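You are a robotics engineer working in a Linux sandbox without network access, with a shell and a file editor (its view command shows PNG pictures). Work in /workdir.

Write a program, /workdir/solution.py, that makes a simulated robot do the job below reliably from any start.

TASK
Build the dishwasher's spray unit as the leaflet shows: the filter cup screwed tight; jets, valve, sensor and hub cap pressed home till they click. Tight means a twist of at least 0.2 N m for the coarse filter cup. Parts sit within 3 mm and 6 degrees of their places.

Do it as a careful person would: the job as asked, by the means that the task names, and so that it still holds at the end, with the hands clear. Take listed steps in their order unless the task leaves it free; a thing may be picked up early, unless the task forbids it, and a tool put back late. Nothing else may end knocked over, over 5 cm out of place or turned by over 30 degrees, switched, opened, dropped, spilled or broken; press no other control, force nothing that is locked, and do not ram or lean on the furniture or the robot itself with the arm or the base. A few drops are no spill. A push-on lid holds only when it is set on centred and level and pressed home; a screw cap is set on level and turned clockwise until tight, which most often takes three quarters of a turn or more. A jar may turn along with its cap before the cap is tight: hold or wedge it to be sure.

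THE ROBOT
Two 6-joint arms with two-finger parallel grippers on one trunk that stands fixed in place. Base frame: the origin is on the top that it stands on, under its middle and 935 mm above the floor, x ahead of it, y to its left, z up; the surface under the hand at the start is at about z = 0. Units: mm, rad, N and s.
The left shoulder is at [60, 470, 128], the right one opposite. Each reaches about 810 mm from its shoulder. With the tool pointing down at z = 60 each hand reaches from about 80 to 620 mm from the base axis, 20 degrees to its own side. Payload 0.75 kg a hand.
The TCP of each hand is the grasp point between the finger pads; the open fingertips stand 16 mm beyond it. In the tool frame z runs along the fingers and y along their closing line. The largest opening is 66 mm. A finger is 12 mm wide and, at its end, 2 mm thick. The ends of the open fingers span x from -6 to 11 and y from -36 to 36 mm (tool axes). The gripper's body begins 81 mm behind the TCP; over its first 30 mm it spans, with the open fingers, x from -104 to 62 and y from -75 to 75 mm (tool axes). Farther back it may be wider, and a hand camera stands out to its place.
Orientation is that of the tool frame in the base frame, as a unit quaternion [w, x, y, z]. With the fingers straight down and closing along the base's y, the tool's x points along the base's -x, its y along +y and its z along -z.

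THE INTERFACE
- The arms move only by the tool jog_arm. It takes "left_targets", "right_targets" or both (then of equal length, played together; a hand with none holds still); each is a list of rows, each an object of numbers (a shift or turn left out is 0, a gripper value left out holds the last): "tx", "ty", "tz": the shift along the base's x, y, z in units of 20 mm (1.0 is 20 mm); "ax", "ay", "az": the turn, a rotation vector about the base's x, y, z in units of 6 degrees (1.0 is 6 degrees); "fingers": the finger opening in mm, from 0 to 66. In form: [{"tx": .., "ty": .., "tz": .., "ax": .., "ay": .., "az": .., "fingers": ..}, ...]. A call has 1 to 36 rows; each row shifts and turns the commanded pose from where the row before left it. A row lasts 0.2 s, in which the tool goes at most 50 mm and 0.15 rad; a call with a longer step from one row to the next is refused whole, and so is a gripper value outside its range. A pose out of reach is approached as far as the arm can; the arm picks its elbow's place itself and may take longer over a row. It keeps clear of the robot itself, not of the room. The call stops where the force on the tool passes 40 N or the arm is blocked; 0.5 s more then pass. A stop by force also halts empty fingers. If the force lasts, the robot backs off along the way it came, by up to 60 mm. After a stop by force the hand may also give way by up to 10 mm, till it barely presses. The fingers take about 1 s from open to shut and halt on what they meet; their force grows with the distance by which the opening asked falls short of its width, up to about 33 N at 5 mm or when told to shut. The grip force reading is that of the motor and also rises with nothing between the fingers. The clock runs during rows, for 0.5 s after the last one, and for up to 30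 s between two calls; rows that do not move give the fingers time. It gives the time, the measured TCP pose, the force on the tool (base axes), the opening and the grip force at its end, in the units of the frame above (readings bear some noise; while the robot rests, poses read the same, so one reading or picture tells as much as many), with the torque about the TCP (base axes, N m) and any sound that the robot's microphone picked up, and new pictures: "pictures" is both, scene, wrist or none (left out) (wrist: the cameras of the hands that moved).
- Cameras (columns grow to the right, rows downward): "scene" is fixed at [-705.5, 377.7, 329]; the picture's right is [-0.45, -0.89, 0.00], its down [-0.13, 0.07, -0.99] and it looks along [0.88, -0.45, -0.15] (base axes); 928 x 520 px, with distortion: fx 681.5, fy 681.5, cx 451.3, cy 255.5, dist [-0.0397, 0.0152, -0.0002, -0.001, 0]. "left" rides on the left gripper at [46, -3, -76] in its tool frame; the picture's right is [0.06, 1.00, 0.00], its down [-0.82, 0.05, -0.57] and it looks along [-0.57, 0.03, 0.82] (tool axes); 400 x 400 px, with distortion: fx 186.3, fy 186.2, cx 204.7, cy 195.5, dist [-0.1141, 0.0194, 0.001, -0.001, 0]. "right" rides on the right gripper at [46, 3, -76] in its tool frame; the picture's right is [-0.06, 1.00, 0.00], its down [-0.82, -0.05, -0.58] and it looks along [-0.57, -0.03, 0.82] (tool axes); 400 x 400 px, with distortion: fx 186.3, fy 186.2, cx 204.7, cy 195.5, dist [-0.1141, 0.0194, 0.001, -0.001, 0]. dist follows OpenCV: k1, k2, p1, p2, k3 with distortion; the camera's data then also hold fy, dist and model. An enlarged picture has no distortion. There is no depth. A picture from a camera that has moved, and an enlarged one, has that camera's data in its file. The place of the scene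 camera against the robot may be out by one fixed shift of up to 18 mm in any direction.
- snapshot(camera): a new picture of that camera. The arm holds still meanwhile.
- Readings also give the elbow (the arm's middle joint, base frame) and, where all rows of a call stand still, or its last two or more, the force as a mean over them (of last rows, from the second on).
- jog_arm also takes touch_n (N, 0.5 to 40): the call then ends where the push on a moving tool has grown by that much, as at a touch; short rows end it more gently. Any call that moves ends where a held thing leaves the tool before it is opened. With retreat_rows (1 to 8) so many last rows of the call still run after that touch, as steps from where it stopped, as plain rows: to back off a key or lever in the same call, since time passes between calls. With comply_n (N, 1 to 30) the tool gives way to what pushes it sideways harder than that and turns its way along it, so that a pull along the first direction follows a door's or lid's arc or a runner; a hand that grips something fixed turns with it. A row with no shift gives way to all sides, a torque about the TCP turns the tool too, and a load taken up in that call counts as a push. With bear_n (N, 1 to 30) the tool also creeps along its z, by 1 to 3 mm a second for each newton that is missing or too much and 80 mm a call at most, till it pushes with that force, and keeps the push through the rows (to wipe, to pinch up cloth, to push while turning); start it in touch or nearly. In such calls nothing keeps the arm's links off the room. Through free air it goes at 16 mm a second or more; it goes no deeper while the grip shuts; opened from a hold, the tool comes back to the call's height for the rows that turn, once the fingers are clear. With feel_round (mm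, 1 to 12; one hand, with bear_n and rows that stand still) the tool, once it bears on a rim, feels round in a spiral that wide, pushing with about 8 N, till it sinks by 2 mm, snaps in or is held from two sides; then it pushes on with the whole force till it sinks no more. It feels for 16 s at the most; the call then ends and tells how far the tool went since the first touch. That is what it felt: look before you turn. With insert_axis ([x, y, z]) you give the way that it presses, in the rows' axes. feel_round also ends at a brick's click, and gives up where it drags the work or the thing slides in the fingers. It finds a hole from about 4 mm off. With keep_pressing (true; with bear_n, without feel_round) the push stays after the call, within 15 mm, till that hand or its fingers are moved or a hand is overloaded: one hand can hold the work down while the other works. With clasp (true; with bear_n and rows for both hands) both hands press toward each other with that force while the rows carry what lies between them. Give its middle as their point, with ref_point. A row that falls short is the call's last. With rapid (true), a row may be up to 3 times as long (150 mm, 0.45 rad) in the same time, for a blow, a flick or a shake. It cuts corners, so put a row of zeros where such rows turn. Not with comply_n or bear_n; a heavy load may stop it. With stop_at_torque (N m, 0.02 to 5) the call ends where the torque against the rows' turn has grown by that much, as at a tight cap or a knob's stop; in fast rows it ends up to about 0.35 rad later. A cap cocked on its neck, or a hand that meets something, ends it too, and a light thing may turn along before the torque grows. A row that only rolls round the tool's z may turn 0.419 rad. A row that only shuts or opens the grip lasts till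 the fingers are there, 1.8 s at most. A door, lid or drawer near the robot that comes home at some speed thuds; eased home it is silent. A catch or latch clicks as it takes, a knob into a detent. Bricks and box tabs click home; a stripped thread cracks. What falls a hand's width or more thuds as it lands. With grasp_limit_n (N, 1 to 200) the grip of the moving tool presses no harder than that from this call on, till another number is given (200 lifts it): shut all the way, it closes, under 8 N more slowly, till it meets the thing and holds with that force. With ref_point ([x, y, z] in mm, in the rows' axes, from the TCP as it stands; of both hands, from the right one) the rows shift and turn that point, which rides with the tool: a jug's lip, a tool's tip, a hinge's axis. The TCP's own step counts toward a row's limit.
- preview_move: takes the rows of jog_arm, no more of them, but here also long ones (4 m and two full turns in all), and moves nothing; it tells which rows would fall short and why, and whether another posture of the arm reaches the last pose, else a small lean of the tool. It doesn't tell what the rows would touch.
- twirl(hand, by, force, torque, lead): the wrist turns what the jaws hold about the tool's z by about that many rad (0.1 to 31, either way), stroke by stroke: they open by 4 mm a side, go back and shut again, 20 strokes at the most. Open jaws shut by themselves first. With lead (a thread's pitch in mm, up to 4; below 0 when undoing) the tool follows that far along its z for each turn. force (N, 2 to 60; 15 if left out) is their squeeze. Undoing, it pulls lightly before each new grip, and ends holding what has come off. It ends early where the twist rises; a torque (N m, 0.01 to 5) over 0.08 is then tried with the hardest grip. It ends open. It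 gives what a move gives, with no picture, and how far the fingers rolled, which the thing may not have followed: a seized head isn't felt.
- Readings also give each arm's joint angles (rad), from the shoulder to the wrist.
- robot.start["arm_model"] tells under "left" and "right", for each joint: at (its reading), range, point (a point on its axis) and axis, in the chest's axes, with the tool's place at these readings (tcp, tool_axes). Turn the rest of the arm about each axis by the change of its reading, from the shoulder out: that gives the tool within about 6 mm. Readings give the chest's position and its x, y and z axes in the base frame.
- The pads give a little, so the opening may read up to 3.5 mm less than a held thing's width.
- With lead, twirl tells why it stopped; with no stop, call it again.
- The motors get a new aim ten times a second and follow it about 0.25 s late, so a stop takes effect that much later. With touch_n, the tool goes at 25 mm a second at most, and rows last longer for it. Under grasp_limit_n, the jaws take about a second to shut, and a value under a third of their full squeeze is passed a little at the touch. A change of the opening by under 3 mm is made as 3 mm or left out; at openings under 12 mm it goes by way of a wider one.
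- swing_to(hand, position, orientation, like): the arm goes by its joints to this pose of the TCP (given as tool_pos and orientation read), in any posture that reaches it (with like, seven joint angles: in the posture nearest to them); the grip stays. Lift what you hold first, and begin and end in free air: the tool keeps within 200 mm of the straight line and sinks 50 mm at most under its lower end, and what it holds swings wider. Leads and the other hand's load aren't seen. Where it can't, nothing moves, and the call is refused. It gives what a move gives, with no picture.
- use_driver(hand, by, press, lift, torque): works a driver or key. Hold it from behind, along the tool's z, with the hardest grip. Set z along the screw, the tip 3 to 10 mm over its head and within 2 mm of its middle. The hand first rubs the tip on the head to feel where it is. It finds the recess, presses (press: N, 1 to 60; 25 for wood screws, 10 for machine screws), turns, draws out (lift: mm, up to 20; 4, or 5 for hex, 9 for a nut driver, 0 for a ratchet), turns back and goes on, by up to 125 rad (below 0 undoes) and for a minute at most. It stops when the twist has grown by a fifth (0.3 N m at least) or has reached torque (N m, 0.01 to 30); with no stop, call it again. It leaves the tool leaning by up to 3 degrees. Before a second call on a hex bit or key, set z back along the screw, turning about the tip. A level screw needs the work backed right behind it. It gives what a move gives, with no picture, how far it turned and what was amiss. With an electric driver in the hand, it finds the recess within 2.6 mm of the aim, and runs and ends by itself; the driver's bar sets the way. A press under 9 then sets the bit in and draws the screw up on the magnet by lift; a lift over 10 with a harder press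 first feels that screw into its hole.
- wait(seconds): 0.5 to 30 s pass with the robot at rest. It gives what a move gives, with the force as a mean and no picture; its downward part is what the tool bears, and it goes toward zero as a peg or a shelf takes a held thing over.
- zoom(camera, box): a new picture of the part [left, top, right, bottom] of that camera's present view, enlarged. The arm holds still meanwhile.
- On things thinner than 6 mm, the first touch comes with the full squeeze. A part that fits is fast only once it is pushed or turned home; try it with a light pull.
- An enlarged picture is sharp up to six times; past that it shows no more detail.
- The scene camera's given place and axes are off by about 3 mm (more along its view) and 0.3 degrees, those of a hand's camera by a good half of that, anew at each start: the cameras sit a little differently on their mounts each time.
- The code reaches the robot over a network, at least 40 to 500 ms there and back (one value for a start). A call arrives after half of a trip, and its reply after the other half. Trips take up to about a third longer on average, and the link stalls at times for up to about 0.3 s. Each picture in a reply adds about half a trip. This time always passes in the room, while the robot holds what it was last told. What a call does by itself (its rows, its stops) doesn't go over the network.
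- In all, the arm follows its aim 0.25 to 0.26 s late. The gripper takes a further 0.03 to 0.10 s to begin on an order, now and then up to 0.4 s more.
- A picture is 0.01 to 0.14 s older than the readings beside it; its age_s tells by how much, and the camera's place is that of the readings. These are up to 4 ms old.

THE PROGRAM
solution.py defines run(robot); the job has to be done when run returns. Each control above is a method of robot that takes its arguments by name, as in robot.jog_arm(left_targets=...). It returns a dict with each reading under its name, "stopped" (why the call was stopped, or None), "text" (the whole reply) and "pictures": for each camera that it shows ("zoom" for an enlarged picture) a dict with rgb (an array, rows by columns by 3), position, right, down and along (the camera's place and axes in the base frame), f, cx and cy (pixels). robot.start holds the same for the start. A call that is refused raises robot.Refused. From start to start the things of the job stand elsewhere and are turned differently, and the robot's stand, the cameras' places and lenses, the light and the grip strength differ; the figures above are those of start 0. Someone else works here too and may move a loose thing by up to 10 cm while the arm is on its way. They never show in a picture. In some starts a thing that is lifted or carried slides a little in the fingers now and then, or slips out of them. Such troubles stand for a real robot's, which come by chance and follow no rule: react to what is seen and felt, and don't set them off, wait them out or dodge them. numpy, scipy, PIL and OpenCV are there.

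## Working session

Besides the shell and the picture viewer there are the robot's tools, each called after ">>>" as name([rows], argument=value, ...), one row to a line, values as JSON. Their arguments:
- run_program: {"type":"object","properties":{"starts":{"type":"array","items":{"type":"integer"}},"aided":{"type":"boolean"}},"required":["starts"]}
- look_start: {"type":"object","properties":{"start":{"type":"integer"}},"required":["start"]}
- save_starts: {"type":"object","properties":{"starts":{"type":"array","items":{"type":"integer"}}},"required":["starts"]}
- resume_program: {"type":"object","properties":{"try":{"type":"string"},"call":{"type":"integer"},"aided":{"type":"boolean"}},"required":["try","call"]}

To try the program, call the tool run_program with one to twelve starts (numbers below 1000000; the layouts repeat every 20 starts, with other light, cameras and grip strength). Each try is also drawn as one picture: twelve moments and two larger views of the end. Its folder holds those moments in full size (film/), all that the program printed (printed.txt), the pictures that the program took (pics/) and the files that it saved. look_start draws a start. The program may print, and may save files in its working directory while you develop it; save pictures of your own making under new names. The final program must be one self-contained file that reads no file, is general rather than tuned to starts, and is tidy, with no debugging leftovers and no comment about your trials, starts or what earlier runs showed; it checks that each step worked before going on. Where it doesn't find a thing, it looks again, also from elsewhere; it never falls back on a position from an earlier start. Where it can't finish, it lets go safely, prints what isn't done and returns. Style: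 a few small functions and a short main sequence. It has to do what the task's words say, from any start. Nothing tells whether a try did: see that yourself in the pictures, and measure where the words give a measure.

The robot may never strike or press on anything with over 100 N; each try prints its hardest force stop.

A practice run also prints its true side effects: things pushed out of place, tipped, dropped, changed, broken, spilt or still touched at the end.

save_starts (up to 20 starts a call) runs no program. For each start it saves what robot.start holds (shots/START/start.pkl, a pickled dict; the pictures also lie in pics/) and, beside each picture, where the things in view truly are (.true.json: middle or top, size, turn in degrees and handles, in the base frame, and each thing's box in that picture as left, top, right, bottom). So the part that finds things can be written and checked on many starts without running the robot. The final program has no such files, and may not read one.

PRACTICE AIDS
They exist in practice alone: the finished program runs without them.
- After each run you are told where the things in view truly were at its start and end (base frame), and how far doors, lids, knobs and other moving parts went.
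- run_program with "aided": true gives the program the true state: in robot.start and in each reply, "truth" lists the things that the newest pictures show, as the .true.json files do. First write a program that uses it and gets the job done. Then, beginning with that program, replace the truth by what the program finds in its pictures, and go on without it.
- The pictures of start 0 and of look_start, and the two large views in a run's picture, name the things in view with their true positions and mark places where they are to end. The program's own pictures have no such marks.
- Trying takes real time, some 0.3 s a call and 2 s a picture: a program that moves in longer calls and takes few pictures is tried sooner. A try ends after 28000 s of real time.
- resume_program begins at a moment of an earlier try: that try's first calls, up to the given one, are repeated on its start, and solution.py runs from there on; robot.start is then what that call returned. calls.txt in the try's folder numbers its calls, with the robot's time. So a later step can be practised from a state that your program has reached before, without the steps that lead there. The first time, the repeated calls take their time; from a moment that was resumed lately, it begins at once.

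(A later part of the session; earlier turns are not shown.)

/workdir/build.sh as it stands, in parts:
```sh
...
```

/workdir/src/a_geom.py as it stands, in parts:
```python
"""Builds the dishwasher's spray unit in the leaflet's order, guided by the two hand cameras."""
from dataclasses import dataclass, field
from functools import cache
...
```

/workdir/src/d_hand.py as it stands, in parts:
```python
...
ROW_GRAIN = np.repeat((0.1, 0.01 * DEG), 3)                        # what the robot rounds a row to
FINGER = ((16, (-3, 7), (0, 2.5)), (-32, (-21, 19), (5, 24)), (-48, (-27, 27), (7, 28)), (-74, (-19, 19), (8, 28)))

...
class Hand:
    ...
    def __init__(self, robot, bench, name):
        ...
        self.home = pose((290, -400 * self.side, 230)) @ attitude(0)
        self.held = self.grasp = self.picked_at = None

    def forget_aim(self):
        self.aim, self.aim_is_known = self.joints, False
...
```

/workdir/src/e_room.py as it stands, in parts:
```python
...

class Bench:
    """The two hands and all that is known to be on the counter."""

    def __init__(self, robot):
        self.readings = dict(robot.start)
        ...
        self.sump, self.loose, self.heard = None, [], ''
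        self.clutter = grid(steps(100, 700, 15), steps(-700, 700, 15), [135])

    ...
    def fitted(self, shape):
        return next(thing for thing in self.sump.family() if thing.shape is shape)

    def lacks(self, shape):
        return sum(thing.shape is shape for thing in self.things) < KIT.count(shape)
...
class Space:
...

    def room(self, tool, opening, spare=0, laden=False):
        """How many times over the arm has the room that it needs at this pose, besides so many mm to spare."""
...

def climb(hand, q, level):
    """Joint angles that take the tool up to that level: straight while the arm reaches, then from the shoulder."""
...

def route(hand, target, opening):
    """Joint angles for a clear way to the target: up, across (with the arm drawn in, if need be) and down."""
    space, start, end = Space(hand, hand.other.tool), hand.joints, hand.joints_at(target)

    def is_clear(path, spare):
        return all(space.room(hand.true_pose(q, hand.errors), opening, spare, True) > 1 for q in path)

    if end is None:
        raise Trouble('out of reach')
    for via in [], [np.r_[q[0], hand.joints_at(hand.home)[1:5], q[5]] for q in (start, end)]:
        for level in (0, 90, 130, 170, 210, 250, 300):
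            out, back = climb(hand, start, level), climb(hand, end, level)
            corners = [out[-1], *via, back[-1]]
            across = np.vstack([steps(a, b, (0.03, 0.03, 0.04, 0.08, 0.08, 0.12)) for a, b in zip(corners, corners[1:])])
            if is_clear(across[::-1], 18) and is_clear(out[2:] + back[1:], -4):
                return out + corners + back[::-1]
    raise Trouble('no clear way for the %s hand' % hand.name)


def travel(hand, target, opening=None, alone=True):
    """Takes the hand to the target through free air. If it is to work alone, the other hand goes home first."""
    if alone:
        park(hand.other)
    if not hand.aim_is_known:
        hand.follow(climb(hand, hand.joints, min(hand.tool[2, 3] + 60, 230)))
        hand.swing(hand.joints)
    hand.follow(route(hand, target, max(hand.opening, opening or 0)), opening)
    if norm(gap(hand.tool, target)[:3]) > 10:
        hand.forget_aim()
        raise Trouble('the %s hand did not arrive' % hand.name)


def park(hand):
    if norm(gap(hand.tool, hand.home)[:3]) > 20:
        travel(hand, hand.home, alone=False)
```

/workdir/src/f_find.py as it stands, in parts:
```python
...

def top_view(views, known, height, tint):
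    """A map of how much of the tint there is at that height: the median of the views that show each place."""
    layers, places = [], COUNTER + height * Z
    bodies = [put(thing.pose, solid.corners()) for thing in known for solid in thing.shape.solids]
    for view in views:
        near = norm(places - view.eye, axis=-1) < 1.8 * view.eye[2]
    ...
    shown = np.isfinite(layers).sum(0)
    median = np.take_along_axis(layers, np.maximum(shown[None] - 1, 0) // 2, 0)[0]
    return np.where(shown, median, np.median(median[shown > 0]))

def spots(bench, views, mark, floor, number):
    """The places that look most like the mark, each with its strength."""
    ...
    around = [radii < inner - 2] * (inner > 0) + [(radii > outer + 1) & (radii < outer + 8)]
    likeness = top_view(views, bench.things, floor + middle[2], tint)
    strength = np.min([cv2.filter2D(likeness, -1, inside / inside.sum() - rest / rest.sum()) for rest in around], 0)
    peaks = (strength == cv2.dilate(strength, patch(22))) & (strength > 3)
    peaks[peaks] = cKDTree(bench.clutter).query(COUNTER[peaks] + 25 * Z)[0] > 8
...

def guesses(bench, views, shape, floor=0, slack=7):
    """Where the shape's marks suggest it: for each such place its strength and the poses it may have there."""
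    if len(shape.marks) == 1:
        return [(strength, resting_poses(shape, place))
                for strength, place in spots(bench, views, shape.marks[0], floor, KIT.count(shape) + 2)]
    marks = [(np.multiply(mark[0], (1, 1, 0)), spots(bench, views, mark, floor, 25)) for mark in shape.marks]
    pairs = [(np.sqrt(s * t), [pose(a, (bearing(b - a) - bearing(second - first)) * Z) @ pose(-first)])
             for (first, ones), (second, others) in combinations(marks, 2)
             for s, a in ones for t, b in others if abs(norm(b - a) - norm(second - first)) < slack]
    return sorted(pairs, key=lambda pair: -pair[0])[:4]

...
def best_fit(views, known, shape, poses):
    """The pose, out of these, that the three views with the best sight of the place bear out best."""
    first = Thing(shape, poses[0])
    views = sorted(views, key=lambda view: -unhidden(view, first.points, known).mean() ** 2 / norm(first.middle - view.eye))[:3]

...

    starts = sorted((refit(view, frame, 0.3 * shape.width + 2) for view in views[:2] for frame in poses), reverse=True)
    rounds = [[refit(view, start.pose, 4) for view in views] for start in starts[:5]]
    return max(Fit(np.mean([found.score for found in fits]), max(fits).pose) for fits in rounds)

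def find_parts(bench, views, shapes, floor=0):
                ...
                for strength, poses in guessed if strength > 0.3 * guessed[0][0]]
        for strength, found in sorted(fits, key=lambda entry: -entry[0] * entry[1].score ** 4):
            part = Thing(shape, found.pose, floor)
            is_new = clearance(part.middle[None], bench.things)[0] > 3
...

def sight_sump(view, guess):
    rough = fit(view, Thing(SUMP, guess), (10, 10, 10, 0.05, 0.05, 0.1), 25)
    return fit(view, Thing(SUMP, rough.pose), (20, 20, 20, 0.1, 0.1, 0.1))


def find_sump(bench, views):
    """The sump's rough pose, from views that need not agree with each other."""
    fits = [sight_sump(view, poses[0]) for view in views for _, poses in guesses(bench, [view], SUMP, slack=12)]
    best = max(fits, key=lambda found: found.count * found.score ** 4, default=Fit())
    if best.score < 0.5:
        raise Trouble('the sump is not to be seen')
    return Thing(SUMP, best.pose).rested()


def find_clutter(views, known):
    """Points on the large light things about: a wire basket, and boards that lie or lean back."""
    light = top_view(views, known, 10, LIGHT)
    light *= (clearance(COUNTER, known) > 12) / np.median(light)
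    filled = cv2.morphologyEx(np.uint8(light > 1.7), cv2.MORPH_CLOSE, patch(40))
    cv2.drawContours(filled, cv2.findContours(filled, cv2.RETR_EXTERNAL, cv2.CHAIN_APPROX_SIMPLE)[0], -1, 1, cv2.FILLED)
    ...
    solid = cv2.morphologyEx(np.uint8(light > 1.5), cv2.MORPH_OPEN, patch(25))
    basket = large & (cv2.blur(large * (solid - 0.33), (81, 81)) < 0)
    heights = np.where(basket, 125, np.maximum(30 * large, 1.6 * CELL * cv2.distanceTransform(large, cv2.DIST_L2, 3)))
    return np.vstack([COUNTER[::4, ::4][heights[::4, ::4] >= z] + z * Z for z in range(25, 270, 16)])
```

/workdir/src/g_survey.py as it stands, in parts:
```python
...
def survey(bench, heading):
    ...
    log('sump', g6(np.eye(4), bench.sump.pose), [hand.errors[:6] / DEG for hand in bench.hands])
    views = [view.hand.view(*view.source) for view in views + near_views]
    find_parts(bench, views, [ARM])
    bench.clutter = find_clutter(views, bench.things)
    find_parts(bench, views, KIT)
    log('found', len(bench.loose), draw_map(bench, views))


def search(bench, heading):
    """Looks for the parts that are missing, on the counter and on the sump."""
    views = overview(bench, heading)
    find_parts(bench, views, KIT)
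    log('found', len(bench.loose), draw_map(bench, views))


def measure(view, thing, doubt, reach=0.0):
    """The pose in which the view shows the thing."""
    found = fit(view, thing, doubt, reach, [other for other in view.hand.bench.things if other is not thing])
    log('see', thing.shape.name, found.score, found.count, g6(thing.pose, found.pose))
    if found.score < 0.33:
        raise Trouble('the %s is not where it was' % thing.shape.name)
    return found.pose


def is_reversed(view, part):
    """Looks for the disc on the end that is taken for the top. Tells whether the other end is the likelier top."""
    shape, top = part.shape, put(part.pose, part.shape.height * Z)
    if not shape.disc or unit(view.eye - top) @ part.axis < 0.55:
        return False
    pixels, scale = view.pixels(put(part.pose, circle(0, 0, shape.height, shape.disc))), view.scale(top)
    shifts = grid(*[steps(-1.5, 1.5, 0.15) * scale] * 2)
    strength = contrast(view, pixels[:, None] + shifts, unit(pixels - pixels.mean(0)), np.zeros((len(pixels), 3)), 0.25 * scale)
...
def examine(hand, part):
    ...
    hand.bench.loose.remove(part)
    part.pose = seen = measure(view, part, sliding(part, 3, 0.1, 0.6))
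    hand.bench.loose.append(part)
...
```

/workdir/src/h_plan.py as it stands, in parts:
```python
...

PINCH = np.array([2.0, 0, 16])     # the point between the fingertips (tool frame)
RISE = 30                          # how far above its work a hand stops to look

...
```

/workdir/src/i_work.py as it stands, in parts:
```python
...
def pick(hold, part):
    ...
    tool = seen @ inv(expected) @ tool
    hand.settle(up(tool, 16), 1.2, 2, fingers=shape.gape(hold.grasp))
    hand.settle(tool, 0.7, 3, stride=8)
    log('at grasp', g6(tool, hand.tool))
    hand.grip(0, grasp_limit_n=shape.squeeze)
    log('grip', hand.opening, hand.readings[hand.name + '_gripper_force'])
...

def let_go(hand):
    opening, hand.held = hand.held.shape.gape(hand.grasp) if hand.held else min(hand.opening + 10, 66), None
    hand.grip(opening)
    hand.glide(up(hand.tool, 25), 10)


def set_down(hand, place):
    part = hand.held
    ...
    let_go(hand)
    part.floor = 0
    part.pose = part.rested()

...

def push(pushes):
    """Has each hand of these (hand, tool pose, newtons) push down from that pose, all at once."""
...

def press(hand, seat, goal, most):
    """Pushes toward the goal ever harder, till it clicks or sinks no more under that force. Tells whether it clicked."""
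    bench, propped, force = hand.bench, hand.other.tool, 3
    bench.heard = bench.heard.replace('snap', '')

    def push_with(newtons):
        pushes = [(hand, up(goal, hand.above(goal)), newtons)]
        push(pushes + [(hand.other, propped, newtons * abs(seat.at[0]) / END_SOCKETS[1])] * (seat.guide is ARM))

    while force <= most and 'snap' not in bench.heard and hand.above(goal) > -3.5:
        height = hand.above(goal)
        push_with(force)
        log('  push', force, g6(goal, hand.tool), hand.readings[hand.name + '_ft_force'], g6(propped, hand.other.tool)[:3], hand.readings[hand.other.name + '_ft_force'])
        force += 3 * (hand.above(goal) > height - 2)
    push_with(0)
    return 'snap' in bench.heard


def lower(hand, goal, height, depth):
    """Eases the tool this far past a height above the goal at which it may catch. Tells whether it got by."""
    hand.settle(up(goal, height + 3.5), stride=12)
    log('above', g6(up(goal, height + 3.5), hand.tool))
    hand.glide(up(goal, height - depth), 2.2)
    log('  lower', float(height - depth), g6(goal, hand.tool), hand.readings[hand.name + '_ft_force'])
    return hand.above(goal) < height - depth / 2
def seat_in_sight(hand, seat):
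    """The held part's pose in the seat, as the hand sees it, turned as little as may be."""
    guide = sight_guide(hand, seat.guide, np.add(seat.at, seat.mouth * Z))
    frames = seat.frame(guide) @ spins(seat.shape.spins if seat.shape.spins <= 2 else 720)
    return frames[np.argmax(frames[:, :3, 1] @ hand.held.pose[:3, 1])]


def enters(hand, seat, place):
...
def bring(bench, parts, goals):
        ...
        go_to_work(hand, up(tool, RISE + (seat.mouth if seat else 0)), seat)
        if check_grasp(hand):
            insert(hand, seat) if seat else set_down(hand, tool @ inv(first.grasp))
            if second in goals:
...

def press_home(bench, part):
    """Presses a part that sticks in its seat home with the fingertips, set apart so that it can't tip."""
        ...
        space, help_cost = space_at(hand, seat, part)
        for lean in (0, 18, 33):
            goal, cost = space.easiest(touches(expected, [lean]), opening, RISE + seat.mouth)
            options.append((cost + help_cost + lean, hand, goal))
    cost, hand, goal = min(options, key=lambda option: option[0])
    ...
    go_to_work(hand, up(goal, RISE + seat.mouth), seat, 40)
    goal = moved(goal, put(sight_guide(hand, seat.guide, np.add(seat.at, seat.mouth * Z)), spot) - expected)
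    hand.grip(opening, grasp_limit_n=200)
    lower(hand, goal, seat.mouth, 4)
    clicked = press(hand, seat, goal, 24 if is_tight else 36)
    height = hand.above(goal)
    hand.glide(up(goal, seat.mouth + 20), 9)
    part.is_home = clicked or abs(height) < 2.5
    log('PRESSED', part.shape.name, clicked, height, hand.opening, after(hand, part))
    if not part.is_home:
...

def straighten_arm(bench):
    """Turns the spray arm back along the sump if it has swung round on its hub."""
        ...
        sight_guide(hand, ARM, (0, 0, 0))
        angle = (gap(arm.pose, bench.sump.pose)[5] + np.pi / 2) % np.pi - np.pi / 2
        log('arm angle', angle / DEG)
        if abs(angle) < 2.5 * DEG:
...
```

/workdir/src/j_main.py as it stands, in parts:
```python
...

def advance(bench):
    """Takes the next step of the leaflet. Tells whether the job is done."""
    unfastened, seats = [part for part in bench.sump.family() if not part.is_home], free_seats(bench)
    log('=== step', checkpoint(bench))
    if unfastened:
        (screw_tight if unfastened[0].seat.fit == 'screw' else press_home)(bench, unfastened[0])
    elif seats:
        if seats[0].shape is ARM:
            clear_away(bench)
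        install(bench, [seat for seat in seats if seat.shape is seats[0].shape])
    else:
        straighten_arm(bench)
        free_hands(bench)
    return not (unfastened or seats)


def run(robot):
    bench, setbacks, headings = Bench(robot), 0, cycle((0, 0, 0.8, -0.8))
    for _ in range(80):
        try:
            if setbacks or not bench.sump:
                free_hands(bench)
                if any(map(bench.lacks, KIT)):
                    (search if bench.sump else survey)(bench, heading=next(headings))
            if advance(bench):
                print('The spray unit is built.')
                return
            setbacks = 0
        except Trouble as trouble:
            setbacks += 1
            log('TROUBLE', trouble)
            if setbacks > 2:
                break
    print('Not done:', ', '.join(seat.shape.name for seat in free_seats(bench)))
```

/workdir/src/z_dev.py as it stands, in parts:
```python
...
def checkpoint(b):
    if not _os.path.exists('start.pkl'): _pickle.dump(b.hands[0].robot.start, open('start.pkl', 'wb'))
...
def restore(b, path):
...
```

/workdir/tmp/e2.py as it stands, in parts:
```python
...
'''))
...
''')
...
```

```bash
cd /workdir && cp -r src old/src_v4 && python3 - <<'EOF'
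import sys; sys.path.insert(0,'tools')
from ed import *
sub('a_geom.py',("from dataclasses import","from contextlib import suppress\nfrom dataclasses import"))
# ---- room and routes
between('e_room.py','    def room(self, tool, opening, spare=0','def climb','''    def gaps(self, tool, opening):
        """How far the points of hand and forearm are from things at this pose, and how far they are to keep."""
        points, margins = hand_points(round(opening))
        points = put(tool, points)
        upper_arm, forearm = link_points(self.hand.side, joints_for(self.hand.side, tool))
        if np.any(points[:, 2] < margins) or cKDTree(np.vstack([upper_arm, forearm[:-5]])).query(points)[0].min() < 45:
            return 0 * margins, margins
        return np.r_[self.distance(points), self.distance(forearm).min() - 32], np.r_[margins, 10]

    def room(self, tool, opening):
        """How many times over the arm has the room that it needs at this pose."""
        return np.divide(*self.gaps(tool, opening)).min()

    def leeway(self, tool, opening):
        """How many mm the arm, with what it holds, has to spare at this pose."""
        hand = self.hand
        load = put(tool @ inv(hand.grasp), hand.held.shape.points) if hand.held else put(tool, [PINCH])
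        return min(np.subtract(*self.gaps(tool, opening)).min(), self.distance(load).min() + 5, load[:, 2].min() + 5)

    def easiest(self, tools, opening, rise):
        """The pose, out of these, that is best reached from this far above, and what it costs."""
        strains = np.maximum(strain(self.hand.side, tools), strain(self.hand.side, pose(rise * Z) @ tools))
        for mishap in self.hand.mishaps:
            strains += 4 * (norm((tools - mishap)[:, :2, 3], axis=1) < 25) * (norm((tools - mishap)[:, :3, :3], axis=(1, 2)) < 0.25)
        best, least = None, np.inf
        for i in np.argsort(strains):
            if strains[i] + 0.2 >= least:
                break
            room = self.room(tools[i], opening)
            room = min(room, self.room(up(tools[i], rise), opening), self.room(up(tools[i], 75), opening)) if room > 1 else room
            cost = strains[i] + 1.5 * max(0, 2.5 - room) ** 2
            if room > 1 and cost < least:
                best, least = tools[i], cost
        return best, least


''')
between('e_room.py','def route','def park','''def route(hand, target, opening):
    """Joint angles for the clearest way to the target: up, across (with the arm drawn in, if need be) and down."""
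    space, start, end = Space(hand, hand.other.tool), hand.joints, hand.joints_at(target)
    best, least = None, np.inf

    def leeways(path):
        return np.array([space.leeway(hand.true_pose(q, hand.errors), opening) for q in path])

    if end is None:
        raise Trouble('out of reach')
    for via in [], [np.r_[q[0], hand.joints_at(hand.home)[1:5], q[5]] for q in (start, end)]:
        for level in (0, 90, 130, 170, 210, 250, 300):
            out, back = climb(hand, start, level), climb(hand, end, level)
            corners = [out[-1], *via, back[-1]]
            across = leeways(np.vstack([steps(a, b, (0.03, 0.03, 0.04, 0.08, 0.08, 0.12)) for a, b in zip(corners, corners[1:])]))
            risk = norm(np.maximum(18 - across, 0))
            if risk < least and across.min() > 0 and np.all(leeways(out[2:] + back[1:]) > -4):
                best, least = out + corners + back[::-1], risk
            if least == 0:
                return best
    if best is None:
        raise Trouble('no clear way for the %s hand' % hand.name)
    return best


def travel(hand, target, opening=None, alone=True):
    """Takes the hand to the target through free air. If it is to work alone, the other hand goes home first."""
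    if alone:
        park(hand.other)
    if not hand.aim_is_known:
        hand.follow(climb(hand, hand.joints, min(hand.tool[2, 3] + 60, 230)))
        hand.swing(hand.joints)
    hand.bench.errand = hand, target
    path = route(hand, target, max(hand.opening, opening or 0))
    hand.follow(path, opening)
    if norm(gap(hand.tool, target)[:3]) > 8:
        hand.follow(path[-1:])
    if norm(gap(hand.tool, target)[:3]) > 10:
        hand.forget_aim()
        raise Trouble('the %s hand did not arrive' % hand.name)


''')
sub('e_room.py',("        self.clutter = grid(steps(100","        self.errand = None     # the hand that set out last, and where to\n        self.clutter = grid(steps(100"),
    ("        return next(thing for thing in self.sump.family() if thing.shape is shape)","        return next((thing for thing in self.sump.family() if thing.shape is shape), None)"))
sub('d_hand.py',("        self.held = self.grasp = self.picked_at = None\n","        self.held = self.grasp = self.picked_at = None\n        self.mishaps = []      # the poses at which a step went wrong\n"),
    ("FINGER = (","PINCH = np.array([2.0, 0, 16])                                     # the point between the fingertips (tool frame)\nFINGER = ("))
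sub('h_plan.py',("PINCH = np.array([2.0, 0, 16])     # the point between the fingertips (tool frame)\nRISE = 30                          # how","RISE = 30     # how"))
# ---- finding
sub('f_find.py',
 ("def top_view(views, known, height, tint):","def top_view(views, known, height, tint, floor=0):"),
 ("COUNTER + height * Z\n    bodies = [put(thing.pose, solid.corners()) for thing in known for solid in thing.shape.solids]\n",
  "COUNTER + (floor + height) * Z\n    bodies = [put(thing.pose, solid.corners()) for thing in known for solid in thing.shape.solids]\n    bodies = [corners for corners in bodies if corners[:, 2].max() > floor + 0.5]\n"),
 ("top_view(views, bench.things, floor + middle[2], tint)","top_view(views, bench.things, middle[2], tint, floor)"),
 ("    strength = np.min([cv2.filter2D(likeness, -1, inside / inside.sum() - rest / rest.sum()) for rest in around], 0)\n",
  "    strength = np.min([cv2.filter2D(likeness, -1, inside / inside.sum() - rest / rest.sum(), borderType=cv2.BORDER_REPLICATE)\n                       for rest in around], 0)\n    if floor:\n        strength *= clearance(COUNTER + floor * Z, [bench.sump]) < 2\n"),
 ("floor=0, slack=7):","floor=0, slack=5):"),
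 ("abs(norm(b - a) - norm(second - first)) < slack]\n    return sorted(pairs, key=lambda pair: -pair[0])[:4]","abs(norm(b - a) - norm(second - first)) < slack + 0.03 * norm(b - a)]\n    return sorted(pairs, key=lambda pair: -pair[0])[:4 * shape.spins]"),
 ("    basket = large & (cv2.blur(large * (solid - 0.33), (81, 81)) < 0)\n    heights = np.where(basket, 125, np.maximum(30 * large, 1.6 * CELL * cv2.distanceTransform(large, cv2.DIST_L2, 3)))\n",
  "    basket = large & (cv2.blur(large * (solid - 0.33), (81, 81)) < 0)\n    slopes = 1.6 * CELL * cv2.distanceTransform(large - basket, cv2.DIST_L2, 3)\n    heights = large * np.maximum(slopes, np.where(cv2.dilate(basket, patch(160)), 125, 30))\n"))
between('f_find.py','def sight_sump','def find_clutter','''def sight_sump(view, guess):
    sump, found = view.hand.bench.sump, Fit(0, guess)
    for doubt, search in ((10, 10, 10, 0.05, 0.05, 0.1), 25), ((20, 20, 20, 0.1, 0.1, 0.1), 0):
        load = [Thing(part.shape, found.pose @ inv(sump.pose) @ part.pose) for part in sump.family()[1:]] if sump else []
        found = fit(view, Thing(SUMP, found.pose), doubt, search, load)
    return found


def find_sump(bench, views):
    """The sump's rough pose, from views that need not agree with each other."""
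    fits = [sight_sump(view, poses[0]) for view in views for _, poses in guesses(bench, [view], SUMP, slack=9)]
    fits += [sight_sump(view, bench.sump.pose) for view in views if bench.sump]
    best = max(fits, key=lambda found: found.count * found.score ** 4, default=Fit())
    if best.score < 0.5:
        raise Trouble('the sump is not to be seen')
    return Thing(SUMP, best.pose).rested()


''')
sub('f_find.py',("def spots(bench, views, mark, floor, number):","def spots(bench, views, mark, floor, number, known):"),("top_view(views, bench.things, middle[2]","top_view(views, known, middle[2]"),
 ("    if len(shape.marks) == 1:\n","    known = FIXTURES if shape is SUMP else bench.things\n    if len(shape.marks) == 1:\n"),("KIT.count(shape) + 2)]","KIT.count(shape) + 2, known)]"),("mark, floor, 25))","mark, floor, 25, known))"))
between('g_survey.py',"    views = [view.hand.view(*view.source) for view in views + near_views]","def measure",'''    views = [view.hand.view(*view.source) for view in views + near_views]
    for heading in 0.8, -0.8, None:
        bench.clutter = UNSEEN
        find_parts(bench, views, [ARM, STRAINER])
        bench.clutter = find_clutter(views, bench.things)
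        find_parts(bench, views, KIT)
        log('found', len(bench.loose), draw_map(bench, views))
        if heading is None or not any(map(bench.lacks, KIT)):
            break
        views += overview(bench, heading)


def search(bench, heading):
    """Looks how the sump and the spray arm on it stand now, and for the missing parts, on the counter and on the sump."""
    views, arm = overview(bench, heading), bench.fitted(ARM)
    sump = find_sump(bench, views)
    log('sump again', g6(bench.sump.pose, sump))
    if abs(put(sump, SUMP.corners) - put(bench.sump.pose, SUMP.corners)).max() > 6:
        bench.sump.move_to(sump)
    if arm:
        others = [thing for thing in bench.things if thing not in arm.family()]
        found = best_fit(views, others, ARM, [arm.pose @ pose(turn=angle * Z) for angle in steps(-1.5, 1.5, 0.1)])
        log('arm again', found.score, g6(arm.pose, found.pose))
        arm.move_to(pose(arm.at, bearing(found.pose[:, 0]) * Z))
    for floor in 0, DECK + 1:
        find_parts(bench, views, KIT, floor)
    log('found', len(bench.loose), draw_map(bench, views))


''')
sub('e_room.py',("self.clutter = grid(steps(100, 700, 15), steps(-700, 700, 15), [135])","self.clutter = UNSEEN"),
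   ("\n\n\nclass Bench","\nUNSEEN = grid(steps(100, 700, 15), steps(-700, 700, 15), [135])     # what is kept clear of until the counter is known\n\n\nclass Bench"))
# ---- work
sub('i_work.py',
 ("    hand.settle(up(tool, 16), 1.2, 2, fingers=shape.gape(hold.grasp))\n    hand.settle(tool, 0.7, 3, stride=8)\n    log('at grasp', g6(tool, hand.tool))\n",
  "    hand.settle(up(tool, 18), 1.2, 2, stride=10, fingers=shape.gape(hold.grasp))\n    hand.settle(tool, 0.7, 3, stride=6)\n    log('at grasp', g6(tool, hand.tool))\n    if hand.above(tool) > 4:\n        raise Trouble('the fingers do not get round the %s' % shape.name)\n"),
 ("    hand.glide(up(hand.tool, 25), 10)\n","    hand.glide(up(hand.tool, 25), 8)\n"),
 ("def push(pushes):","def lift_prop(hand, seat):\n    if seat.guide is ARM:\n        hand.glide(up(hand.tool, 25), 6)\n\n\ndef push(pushes):"),
 ("            let_go(hand)\n            part.pose = seat.frame(guide.pose)\n","            let_go(hand)\n            part.pose = seat.frame(guide.pose)\n            lift_prop(hand.other, seat)\n"))
between('i_work.py','def press(hand','def lower','''def press(hand, seat, goal, most):
    """Pushes toward the goal ever harder, till it clicks, catches, skids or bears that force. Tells whether it clicked."""
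    bench, propped, force, heights = hand.bench, hand.other.tool, 3, [hand.above(goal)]
    bench.heard = bench.heard.replace('snap', '')

    def push_with(newtons):
        pushes = [(hand, up(goal, hand.above(goal)), newtons)]
        push(pushes + [(hand.other, propped, newtons * abs(seat.at[0]) / END_SOCKETS[1])] * (seat.guide is ARM))

    with suppress(Trouble):
        while force <= most and 'snap' not in bench.heard and heights[-1] > -3.5:
            before = norm(gap(goal, hand.tool)[:2])
            push_with(force)
            log('  push', force, g6(goal, hand.tool), hand.readings[hand.name + '_ft_force'], g6(propped, hand.other.tool)[:3], hand.readings[hand.other.name + '_ft_force'])
            heights.append(hand.above(goal))
            is_caught = force >= 15 and heights[-1] > max(heights[2] - 0.4, seat.mouth - 2)
            if hand.held and (is_caught or norm(gap(goal, hand.tool)[:2]) > max(before + 1.5, 2.8)):
                break
            force += 3 * (heights[-1] > heights[-2] - 2)
    push_with(0)
    return 'snap' in bench.heard


''')
sub('i_work.py',
 ("    goal = moved(goal, put(sight_guide(hand, seat.guide, np.add(seat.at, seat.mouth * Z)), spot) - expected)\n    hand.grip(opening, grasp_limit_n=200)\n    lower(hand, goal, seat.mouth, 4)\n",
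  "    guide = sight_guide(hand, seat.guide, np.add(seat.at, seat.mouth * Z))\n    goal, lean = moved(goal, put(guide, spot) - expected), top_lean(hand, part, seat.frame(guide))\n    hand.grip(opening, grasp_limit_n=200)\n    lower(hand, moved(goal, lean), seat.mouth, 4)\n"),
 ("    hand.glide(up(goal, seat.mouth + 20), 9)\n    part.is_home","    hand.glide(up(goal, seat.mouth + 20), 9)\n    lift_prop(hand.other, seat)\n    part.is_home"),
 ("        for lean in (0, 18, 33):\n            goal, cost = space.easiest(touches(expected, [lean]), opening, RISE + seat.mouth)\n            options.append((cost + help_cost + lean, hand, goal))",
  "        for slant in (0, 18, 33):\n            goal, cost = space.easiest(touches(expected, [slant]), opening, RISE + seat.mouth)\n            options.append((cost + help_cost + slant, hand, goal))"),
 ("def press_home(","""def top_lean(hand, part, place):
    \"\"\"How far to the side the top of a peg is that sticks askew above this place.\"\"\"
    if not part.shape.disc:
        return 0 * Z
    others = [thing for thing in hand.bench.things if thing is not part]
    found = fit(hand.look(part.points), Thing(part.shape, up(place, 3)), (0.4, 0.4, 1.2, 0.1, 0.1, 0), 0, others)
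    log('lean', found.score, g6(place, found.pose))
    return found.pose[:3, 2] * (1, 1, 0) * part.shape.height * (found.score > 0.5)


def press_home("""))
sub('i_work.py',("        if check_grasp(hand):\n            insert(hand, seat) if seat else set_down(hand, tool @ inv(first.grasp))","        if check_grasp(hand):\n            insert(hand, seat) if seat else set_down(hand, tool @ inv(first.grasp), 0)"),
 ("def set_down(hand, place):","def set_down(hand, place, floor):"),("    part.floor = 0\n","    part.floor = floor\n"),
 ("        angle = (gap(arm.pose, bench.sump.pose)[5] + np.pi / 2) % np.pi - np.pi / 2\n","        angle = arm_angle(bench)\n"),
 ("def straighten_arm(bench):",'''def arm_angle(bench):
    """How far the spray arm has to turn to lie along the sump."""
    return (gap(bench.fitted(ARM).pose, bench.sump.pose)[5] + np.pi / 2) % np.pi - np.pi / 2


def straighten_arm(bench):'''))
between('j_main.py','def advance',None,'''def advance(bench):
    """Takes the next step of the leaflet. Tells whether the job is done."""
    if 'pop' in bench.heard and bench.fitted(CAP):
        bench.fitted(CAP).is_home = False
    bench.heard, bench.errand = '', None
    unfastened, seats = [part for part in bench.sump.family() if not part.is_home], free_seats(bench)
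    log('=== step', checkpoint(bench))
    if unfastened:
        (screw_tight if unfastened[0].seat.fit == 'screw' else press_home)(bench, unfastened[0])
    elif seats:
        if seats[0].shape is ARM:
            clear_away(bench)
        if seats[0].guide is ARM and abs(arm_angle(bench)) > 10 * DEG:
            straighten_arm(bench)
        install(bench, [seat for seat in seats if seat.shape is seats[0].shape])
    else:
        straighten_arm(bench)
        free_hands(bench)
    return not (unfastened or seats or 'pop' in bench.heard)


def give_up(bench):
    for _ in range(3):
        with suppress(Trouble):
            free_hands(bench)
    done = [thing.seat for thing in bench.things if thing.is_home]
    print('Not done:', ', '.join(seat.shape.name for seat in SEATS if seat not in done) or 'turning the spray arm along the sump')


def run(robot):
    bench, setbacks, headings = Bench(robot), 0, cycle((0, 0, 0.8, -0.8))
    for _ in range(80):
        try:
            if setbacks or not bench.sump:
                free_hands(bench)
                if setbacks > 1 or any(map(bench.lacks, KIT)):
                    (search if bench.sump else survey)(bench, next(headings))
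            if advance(bench):
                print('The spray unit is built.')
                return
            setbacks = 0
        except Trouble as trouble:
            log('TROUBLE', trouble)
            if bench.errand:
                bench.errand[0].mishaps.append(bench.errand[1])
            setbacks += 1
            if setbacks > 3:
                break
    give_up(bench)
''')
sub('z_dev.py',("[(h.errors, h.lead, h.aim, h.aim_is_known) for h in b.hands]","[(h.errors, h.lead, h.aim, h.aim_is_known, h.command) for h in b.hands]"),
 ("h.errors, h.lead, h.aim, h.aim_is_known = x","h.errors, h.lead, h.aim, h.aim_is_known, h.command = (*x, chain(h.side, x[2])[0])[:5]"))
EOF
bash build.sh && cat > tools/refind.py <<'EOF'
"""refind.py GLOB: redo the survey's finding offline; maps -> tmp/a.png"""
import sys; sys.path.insert(0,'/workdir/tools')
from cp import *
ims=[]
for d in sorted(sum([glob.glob('/workdir/runs/'+g) for g in sys.argv[1:]],[])):
    n=int(sorted(glob.glob(d+'/s0*.pkl'))[0][-8:-4]); b=load(d.split('/')[-1],n); V=views_of(b,1,n); b.loose=[]; b.clutter=UNSEEN; L.clear(); t=time.time()
    find_parts(b,V,[ARM,STRAINER]); b.clutter=find_clutter(V,b.things); find_parts(b,V,KIT)
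    print(d[-12:],len(b.loose),[s.name for s in dict.fromkeys(KIT) if b.lacks(s)],'%.0fs'%(time.time()-t),flush=True)
    im=cv2.cvtColor(np.clip(top_view(V,[],10,LIGHT),0,255).astype(np.uint8),cv2.COLOR_GRAY2BGR); px=lambda p: ((p[:,:2]-COUNTER[0,0,:2])/CELL).round().astype(np.int32)
    u=px(b.clutter)
    for k in (0,1): im[np.maximum(u[:,0]-k,0),u[:,1]]=im[np.maximum(u[:,0]-k,0),np.maximum(u[:,1]-1,0)]=np.c_[255*(b.clutter[:,2]<110),0*u[:,0],255*(b.clutter[:,2]>60)]
    for p in b.things:
        for so in p.shape.solids: cv2.polylines(im,[cv2.convexHull(px(put(p.pose,so.corners()))[:,::-1].copy())],True,(0,255,0))
    ims.append(np.ascontiguousarray(im[::-1,::-1]))
cv2.imwrite('/workdir/tmp/a.png',mont(ims,3))
EOF
python3 tools/refind.py '025*'
```

```text
s/025_start1 18 [] 19s
s/025_start2 18 [] 17s
s/025_start3 18 [] 17s
s/025_start4 18 [] 18s
s/025_start5 18 [] 17s
```

View /workdir/tmp/a.png

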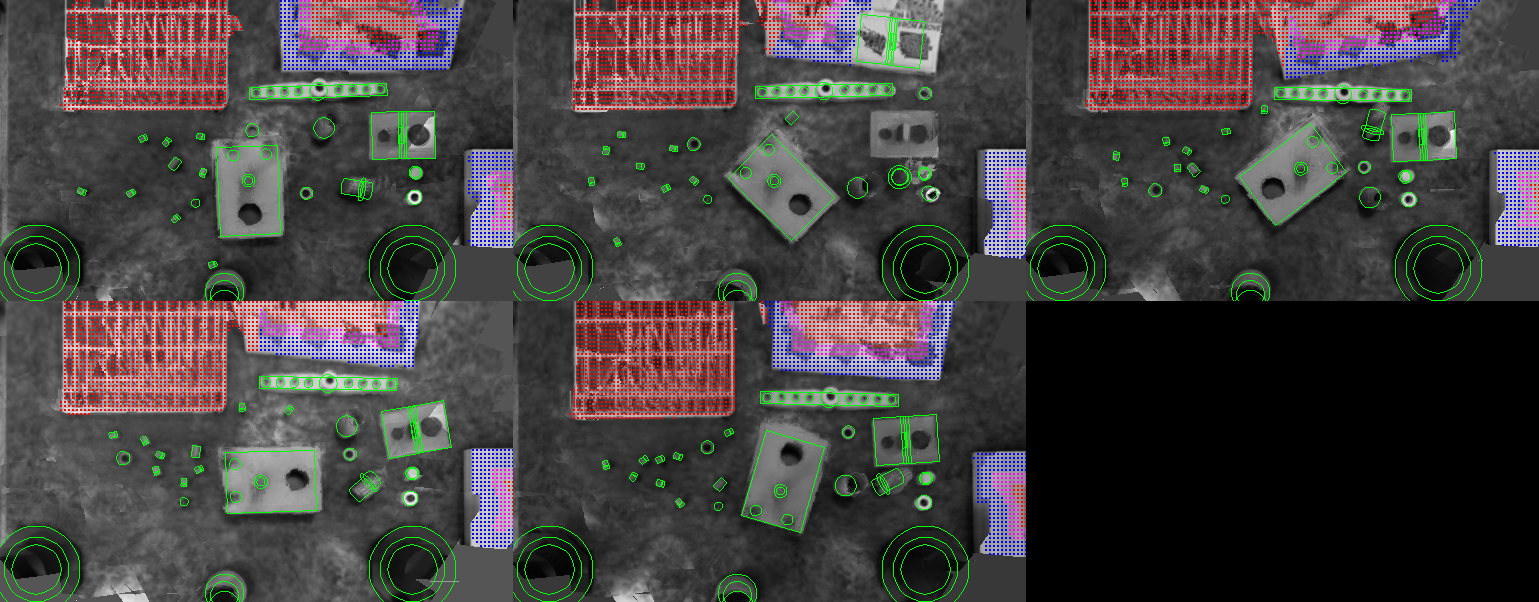

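```bash
cd /workdir && python3 - <<'EOF'
import sys; sys.path.insert(0,'tools')
from cp import *
for s in '12345':
    d=rundir('025_start'+s); n=int(sorted(glob.glob(d+'/s0*.pkl'))[0][-8:-4]); b=load('025_start'+s,n); V=views_of(b,1,n); b.loose=[]; b.clutter=UNSEEN; L.clear()
    find_parts(b,V,[ARM,STRAINER]); print(s,['%s %d/%.2f@%d,%d'%(a[1][:3],a[2],a[3],*a[4][:2]) for a in L if a[3]>.3])
EOF
for s in 1 2 3 4 5; do ./lg 025_start$s | awk '/found/{exit} /cand/ && /True/{n=$4 $5; gsub(/[0-9.]/,"",n); for(i=4;i<=NF;i++) if($i ~ /^[0-9]/){ if ($(i+1)>0.3) printf "%s %d/%s  ", substr(n,1,7), $i, $(i+1); break}}'; echo; done
```

```text
1 ['spr 23/0.74@503,-234', 'spr 23/0.74@503,-234', 'spr 10/0.31@537,551', 'str 71/0.89@392,-405', 'str 52/0.52@622,-483', 'str 72/0.36@322,-446', 'str 57/0.33@546,-362']
2 ['spr 26/0.71@504,-216', 'spr 26/0.70@504,-216', 'str 57/0.53@623,-424', 'str 63/0.39@551,-378', 'str 58/0.39@541,-333', 'str 57/0.38@556,-377']
3 ['spr 33/0.77@494,-231', 'spr 33/0.76@494,-231', 'str 67/0.90@387,-391', 'str 43/0.42@665,-444']
4 ['spr 33/0.65@524,-259', 'spr 33/0.65@524,-259', 'str 60/0.91@402,-438', 'str 52/0.42@630,-485', 'str 49/0.39@648,-330', 'str 48/0.39@743,322']
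5 ['spr 35/0.67@487,-229', 'spr 35/0.67@487,-229', 'str 50/0.88@380,-381', 'str 44/0.42@666,256', 'str 44/0.37@655,-529', 'str 48/0.31@305,-453']
sprayar 23/0.74  straine 71/0.89  straine 72/0.36  straine 52/0.36  filterc 18/0.65  filtert 78/0.73  filtert 23/0.39  thrustr 62/0.84  bearing 144/0.82  hubcap 105/0.73  hubcap 66/0.34  hubcap 48/0.34  hubseal 27/0.80  hubseal 13/0.34  valve 41/0.92  valve 18/0.57  valve 24/0.51  sensor 32/0.80  driveje 75/0.79  driveje 55/0.79  washjet 43/0.86  washjet 50/0.80  washjet 60/0.73  washjet 47/0.75  washjet 52/0.72  washjet 46/0.72  
straine 54/0.92  straine 37/0.35  straine 40/0.32  filterc 33/0.86  filtert 86/0.70  thrustr 6/0.73  thrustr 3/0.50  bearing 112/0.72  bearing 34/0.66  hubcap 141/0.44  hubcap 49/0.56  hubcap 57/0.40  hubseal 32/0.83  valve 43/0.98  sensor 30/0.69  driveje 69/0.83  driveje 68/0.77  washjet 63/0.85  washjet 62/0.81  washjet 56/0.82  washjet 53/0.82  washjet 52/0.79  washjet 43/0.69  
sprayar 33/0.77  straine 67/0.90  filterc 22/0.77  filtert 79/0.75  thrustr 61/0.76  bearing 118/0.80  hubcap 113/0.72  hubcap 39/0.37  hubcap 48/0.31  hubseal 32/0.73  hubseal 10/0.31  valve 46/0.98  valve 15/0.54  sensor 35/0.80  driveje 68/0.80  driveje 76/0.73  washjet 42/0.80  washjet 47/0.77  washjet 45/0.76  washjet 46/0.72  washjet 47/0.69  washjet 49/0.63  
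sprayar 33/0.65  straine 60/0.91  filterc 22/0.66  filtert 79/0.67  thrustr 50/0.72  bearing 116/0.70  hubcap 106/0.64  hubseal 27/0.75  hubseal 8/0.35  valve 53/0.96  sensor 43/0.95  driveje 69/0.77  driveje 68/0.75  washjet 69/0.82  washjet 61/0.80  washjet 59/0.81  washjet 55/0.80  washjet 53/0.73  washjet 59/0.65  
sprayar 35/0.67  straine 50/0.88  straine 48/0.31  filterc 26/0.72  filtert 82/0.70  thrustr 54/0.76  bearing 111/0.73  hubcap 94/0.64  hubseal 35/0.82  hubseal 12/0.31  valve 51/0.98  valve 21/0.57  valve 17/0.52  sensor 34/0.90  driveje 73/0.86  driveje 62/0.81  washjet 41/0.78  washjet 38/0.78  washjet 39/0.76  washjet 40/0.72  washjet 42/0.71  washjet 39/0.69  
```

```bash
cd /workdir && python3 - <<'EOF'
import sys; sys.path.insert(0,'tools')
from ed import *
sub('g_survey.py',("[ARM, STRAINER]","[ARM]"),
 ("def measure(view, thing, doubt, reach=0.0):","def measure(view, thing, doubt, reach=0.0, least=0.33):"),("found.score < 0.33","found.score < least"),
 ("measure(view, part, sliding(part, 3, 0.1, 0.6))","measure(view, part, sliding(part, 3, 0.1, 0.6), least=0.47)"))
sub('f_find.py',("np.maximum(shown[None] - 1, 0) // 2","np.maximum(shown[None] - (tint is LIGHT), 0) // 2"),
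 ("that the three views with the best sight of the place bear out best.","that is borne out best by three of the views with a good sight of the place."),
 ("norm(first.middle - view.eye))[:3]","norm(first.middle - view.eye))[:5]"),
 ("for view in views[:2] for frame in poses","for view in views[:2 + 2 * (len(poses) == 1)] for frame in poses"),
 ("    rounds = [[refit(view, start.pose, 4) for view in views] for start in starts[:5]]\n","    rounds = [sorted(refit(view, start.pose, 4) for view in views)[-3:] for start in starts[:4]]\n"),
 ("        for strength, found in sorted(fits, key=lambda entry: -entry[0] * entry[1].score ** 4):\n",
  "        for strength, found in sorted(fits, key=lambda entry: -entry[0] * entry[1].score ** 4 * 0.4 ** bench.mishaps_at(entry[1].pose)):\n"))
sub('e_room.py',("    def lacks(self, shape):","    def mishaps_at(self, frame):\n        return sum(norm((mishap - frame)[:2, 3]) < 30 for hand in self.hands for mishap in hand.mishaps)\n\n    def lacks(self, shape):"))
EOF
sed -i 's/\[ARM,STRAINER\]/[ARM]/' tools/refind.py
python3 - <<'EOF'
s=open('/workdir/tools/refind.py').read()
s=s.replace("    im=cv2.cvtColor","""    o=''
    for sh in dict.fromkeys(KIT):
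        c=[a for a in L if a[1]==sh.name and a[5]]; k=KIT.count(sh); f=lambda a:'%d/%d'%(a[2],a[3]*100); w=lambda a:a[2]*a[3]**4
        if len(c)>=k and (c[k-1][3]<.62 or c[k-1][2]<15 or len(c)>k and w(c[k])>.25*w(c[k-1])): o+=' %s %s (%s)'%(sh.name,f(c[k-1]),f(c[k]) if len(c)>k else '')
    if o: print('     ',o)
    im=cv2.cvtColor""")
open('/workdir/tools/refind.py','w').write(s)
EOF
(python3 tools/find.py 8 9 10 11 14 17 | cut -c1-420 > tmp/f.txt &) ; python3 tools/refind.py '025*'; sleep 45; cat tmp/f.txt
```

```text
s/025_start1 18 [] 32s
s/025_start2 17 ['spray arm'] 39s
       spray arm 26/24 (26/24) thrust ring 4/79 (5/44) hub cap 49/62 (141/44)
s/025_start3 18 [] 30s
s/025_start4 18 [] 29s
s/025_start5 18 [] 29s
```

```bash
cd /workdir && cat tmp/f.txt; python3 - <<'EOF'
import sys; sys.path.insert(0,'tools')
from cp import *
b=load('025_start2',72); V=views_of(b,1,72); cap=[p for p in b.loose if p.shape is CAP][0]; b.loose=[p for p in b.loose if p.shape not in (CAP,)]
L.clear(); find_parts(b,V,[CAP]); print([(a[2].__round__(),round(a[3],2),a[4].round()) for a in L])
b.loose=[]; b.clutter=UNSEEN
for s,p in spots(b,V,ARM.marks[0],0,12,b.things): print('%.0f'%s,p[:2],end='; ')
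W=sorted(V, key=lambda view: -unhidden(view, cap.points, b.things).mean() ** 2 / norm(cap.middle - view.eye))[:5]
ims=[cv2.resize(cv2.getRectSubPix(np.ascontiguousarray(v.source[0]['rgb'][...,::-1]),(120,120),tuple(map(float,np.clip(v.pixels(cap.middle),0,399)))),None,fx=2,fy=2) for v in W]
print([round(unhidden(v, cap.points, b.things).mean(),2) for v in W])
cv2.imwrite('tmp/a.png',np.hstack(ims))
EOF
```

```text
_start8 sump [ -7. -12.  -3.] 5s 30s 18
    arm: 31/74 strainer: 48/93 (32/41) (34/40) cup: 20/65 tube: 76/74 thrust: 55/79 bearing: 125/77 cap: 104/73? seal: 39/84 valve: 49/97 (19/57) (21/49) sensor: 31/90 drive: 83/83 75/74? wash: 60/82? 55/82 56/79T! 44/82 47/77T! 46/77
_start9 sump [8. 2. 1.] 4s 29s 18
    arm: 34/68 strainer: 54/91 (47/41) cup: 31/75 tube: 88/68 thrust: 44/78 bearing: 132/71 cap: 116/75? (54/44) seal: 39/79 valve: 55/98 (22/57) (25/53) sensor: 35/92 drive: 67/83? 67/77 wash: 53/91 48/90 49/86 48/84 42/77? 42/62T!
start10 sump [2. 5. 2.] 5s 31s 18
    arm: 33/74 strainer: 56/93 (40/44) cup: 14/70 tube: 83/78 thrust: 42/77 bearing: 113/80 cap: 106/77? (60/40) seal: 35/84 valve: 48/98 (29/56) (25/56) sensor: 31/92 drive: 68/85 72/84? wash: 48/86 52/81 44/81? 40/82 49/77 31/76
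start11 sump [  1. -10.   6.] 4s 29s 18
    arm: 37/75 strainer: 62/91 (43/43) (39/43) cup: 12/69 tube: 94/79 (33/40) thrust: 41/83 bearing: 142/81 cap: 126/75? (50/44) seal: 50/88 valve: 53/97 sensor: 36/90 drive: 90/81 85/82? wash: 59/87 58/83 53/80 52/80 57/74 51/73?
start14 sump [-6.  7.  3.] 4s 30s 18
    arm: 31/74 strainer: 47/94 cup: 28/77 tube: 77/77 thrust: 48/82 bearing: 118/79 cap: 102/73? (57/43) seal: 29/82 valve: 42/94 (19/54) (16/56) sensor: 32/90 drive: 54/82 67/69? wash: 47/89 57/80 52/80? 47/81 42/82 49/77
start17 sump [-4. -6. -1.] 4s 28s 18
    arm: 34/78 strainer: 53/96 (33/45) (35/40) cup: 27/77 tube: 82/79 thrust: 59/85 bearing: 124/83 cap: 80/81? (45/42) seal: 37/84 valve: 46/97 (22/56) (18/52) sensor: 33/92 drive: 75/84 72/76? wash: 59/87 57/80 51/82 44/83 46/81? 42/79
[(50, np.float64(0.63), array([499., -86.,   9.])), (141, np.float64(0.44), array([ 297., -468.,    9.])), (57, np.float64(0.4), array([ 115., -571.,    9.]))]
62 [357.5 152.5]; 58 [395. 285.]; 28 [500.  -62.5]; 24 [ 505.  -372.5]; 19 [247.5 547.5]; 17 [470.  552.5]; 15 [155. 550.]; 15 [135. 560.]; 14 [  97.5 -697.5]; 14 [ 350. -610.]; 14 [207.5 547.5]; 13 [230.  547.5]; [np.float64(1.0), np.float64(1.0), np.float64(1.0), np.float64(1.0), np.float64(0.82)]
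```

View /workdir/tmp/a.png

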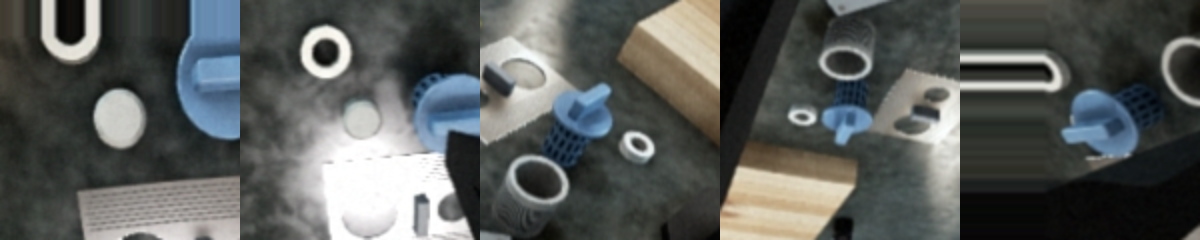

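```bash
cd /workdir && python3 - <<'EOF'
import sys; sys.path.insert(0,'tools')
from ed import *
sub('f_find.py',("(np.sqrt(s * t), [pose","(min(s, t), [pose"),
 ("Fit(np.mean([found.score for found in fits]), max(fits).pose)","Fit(np.mean([found.score for found in fits[fits[0].count == 0:]]), max(fits).pose)"))
EOF
python3 tools/refind.py '025_start2'; python3 tools/find.py 8 | cut -c1-60; bash build.sh
```

```text
s/025_start2 18 [] 26s
_start8 sump [ -7. -12.  -3.] 5s 29s 18
    arm: 30/74 strainer: 40/93 (32/41) (29/40) cup: 20/65 tu
```

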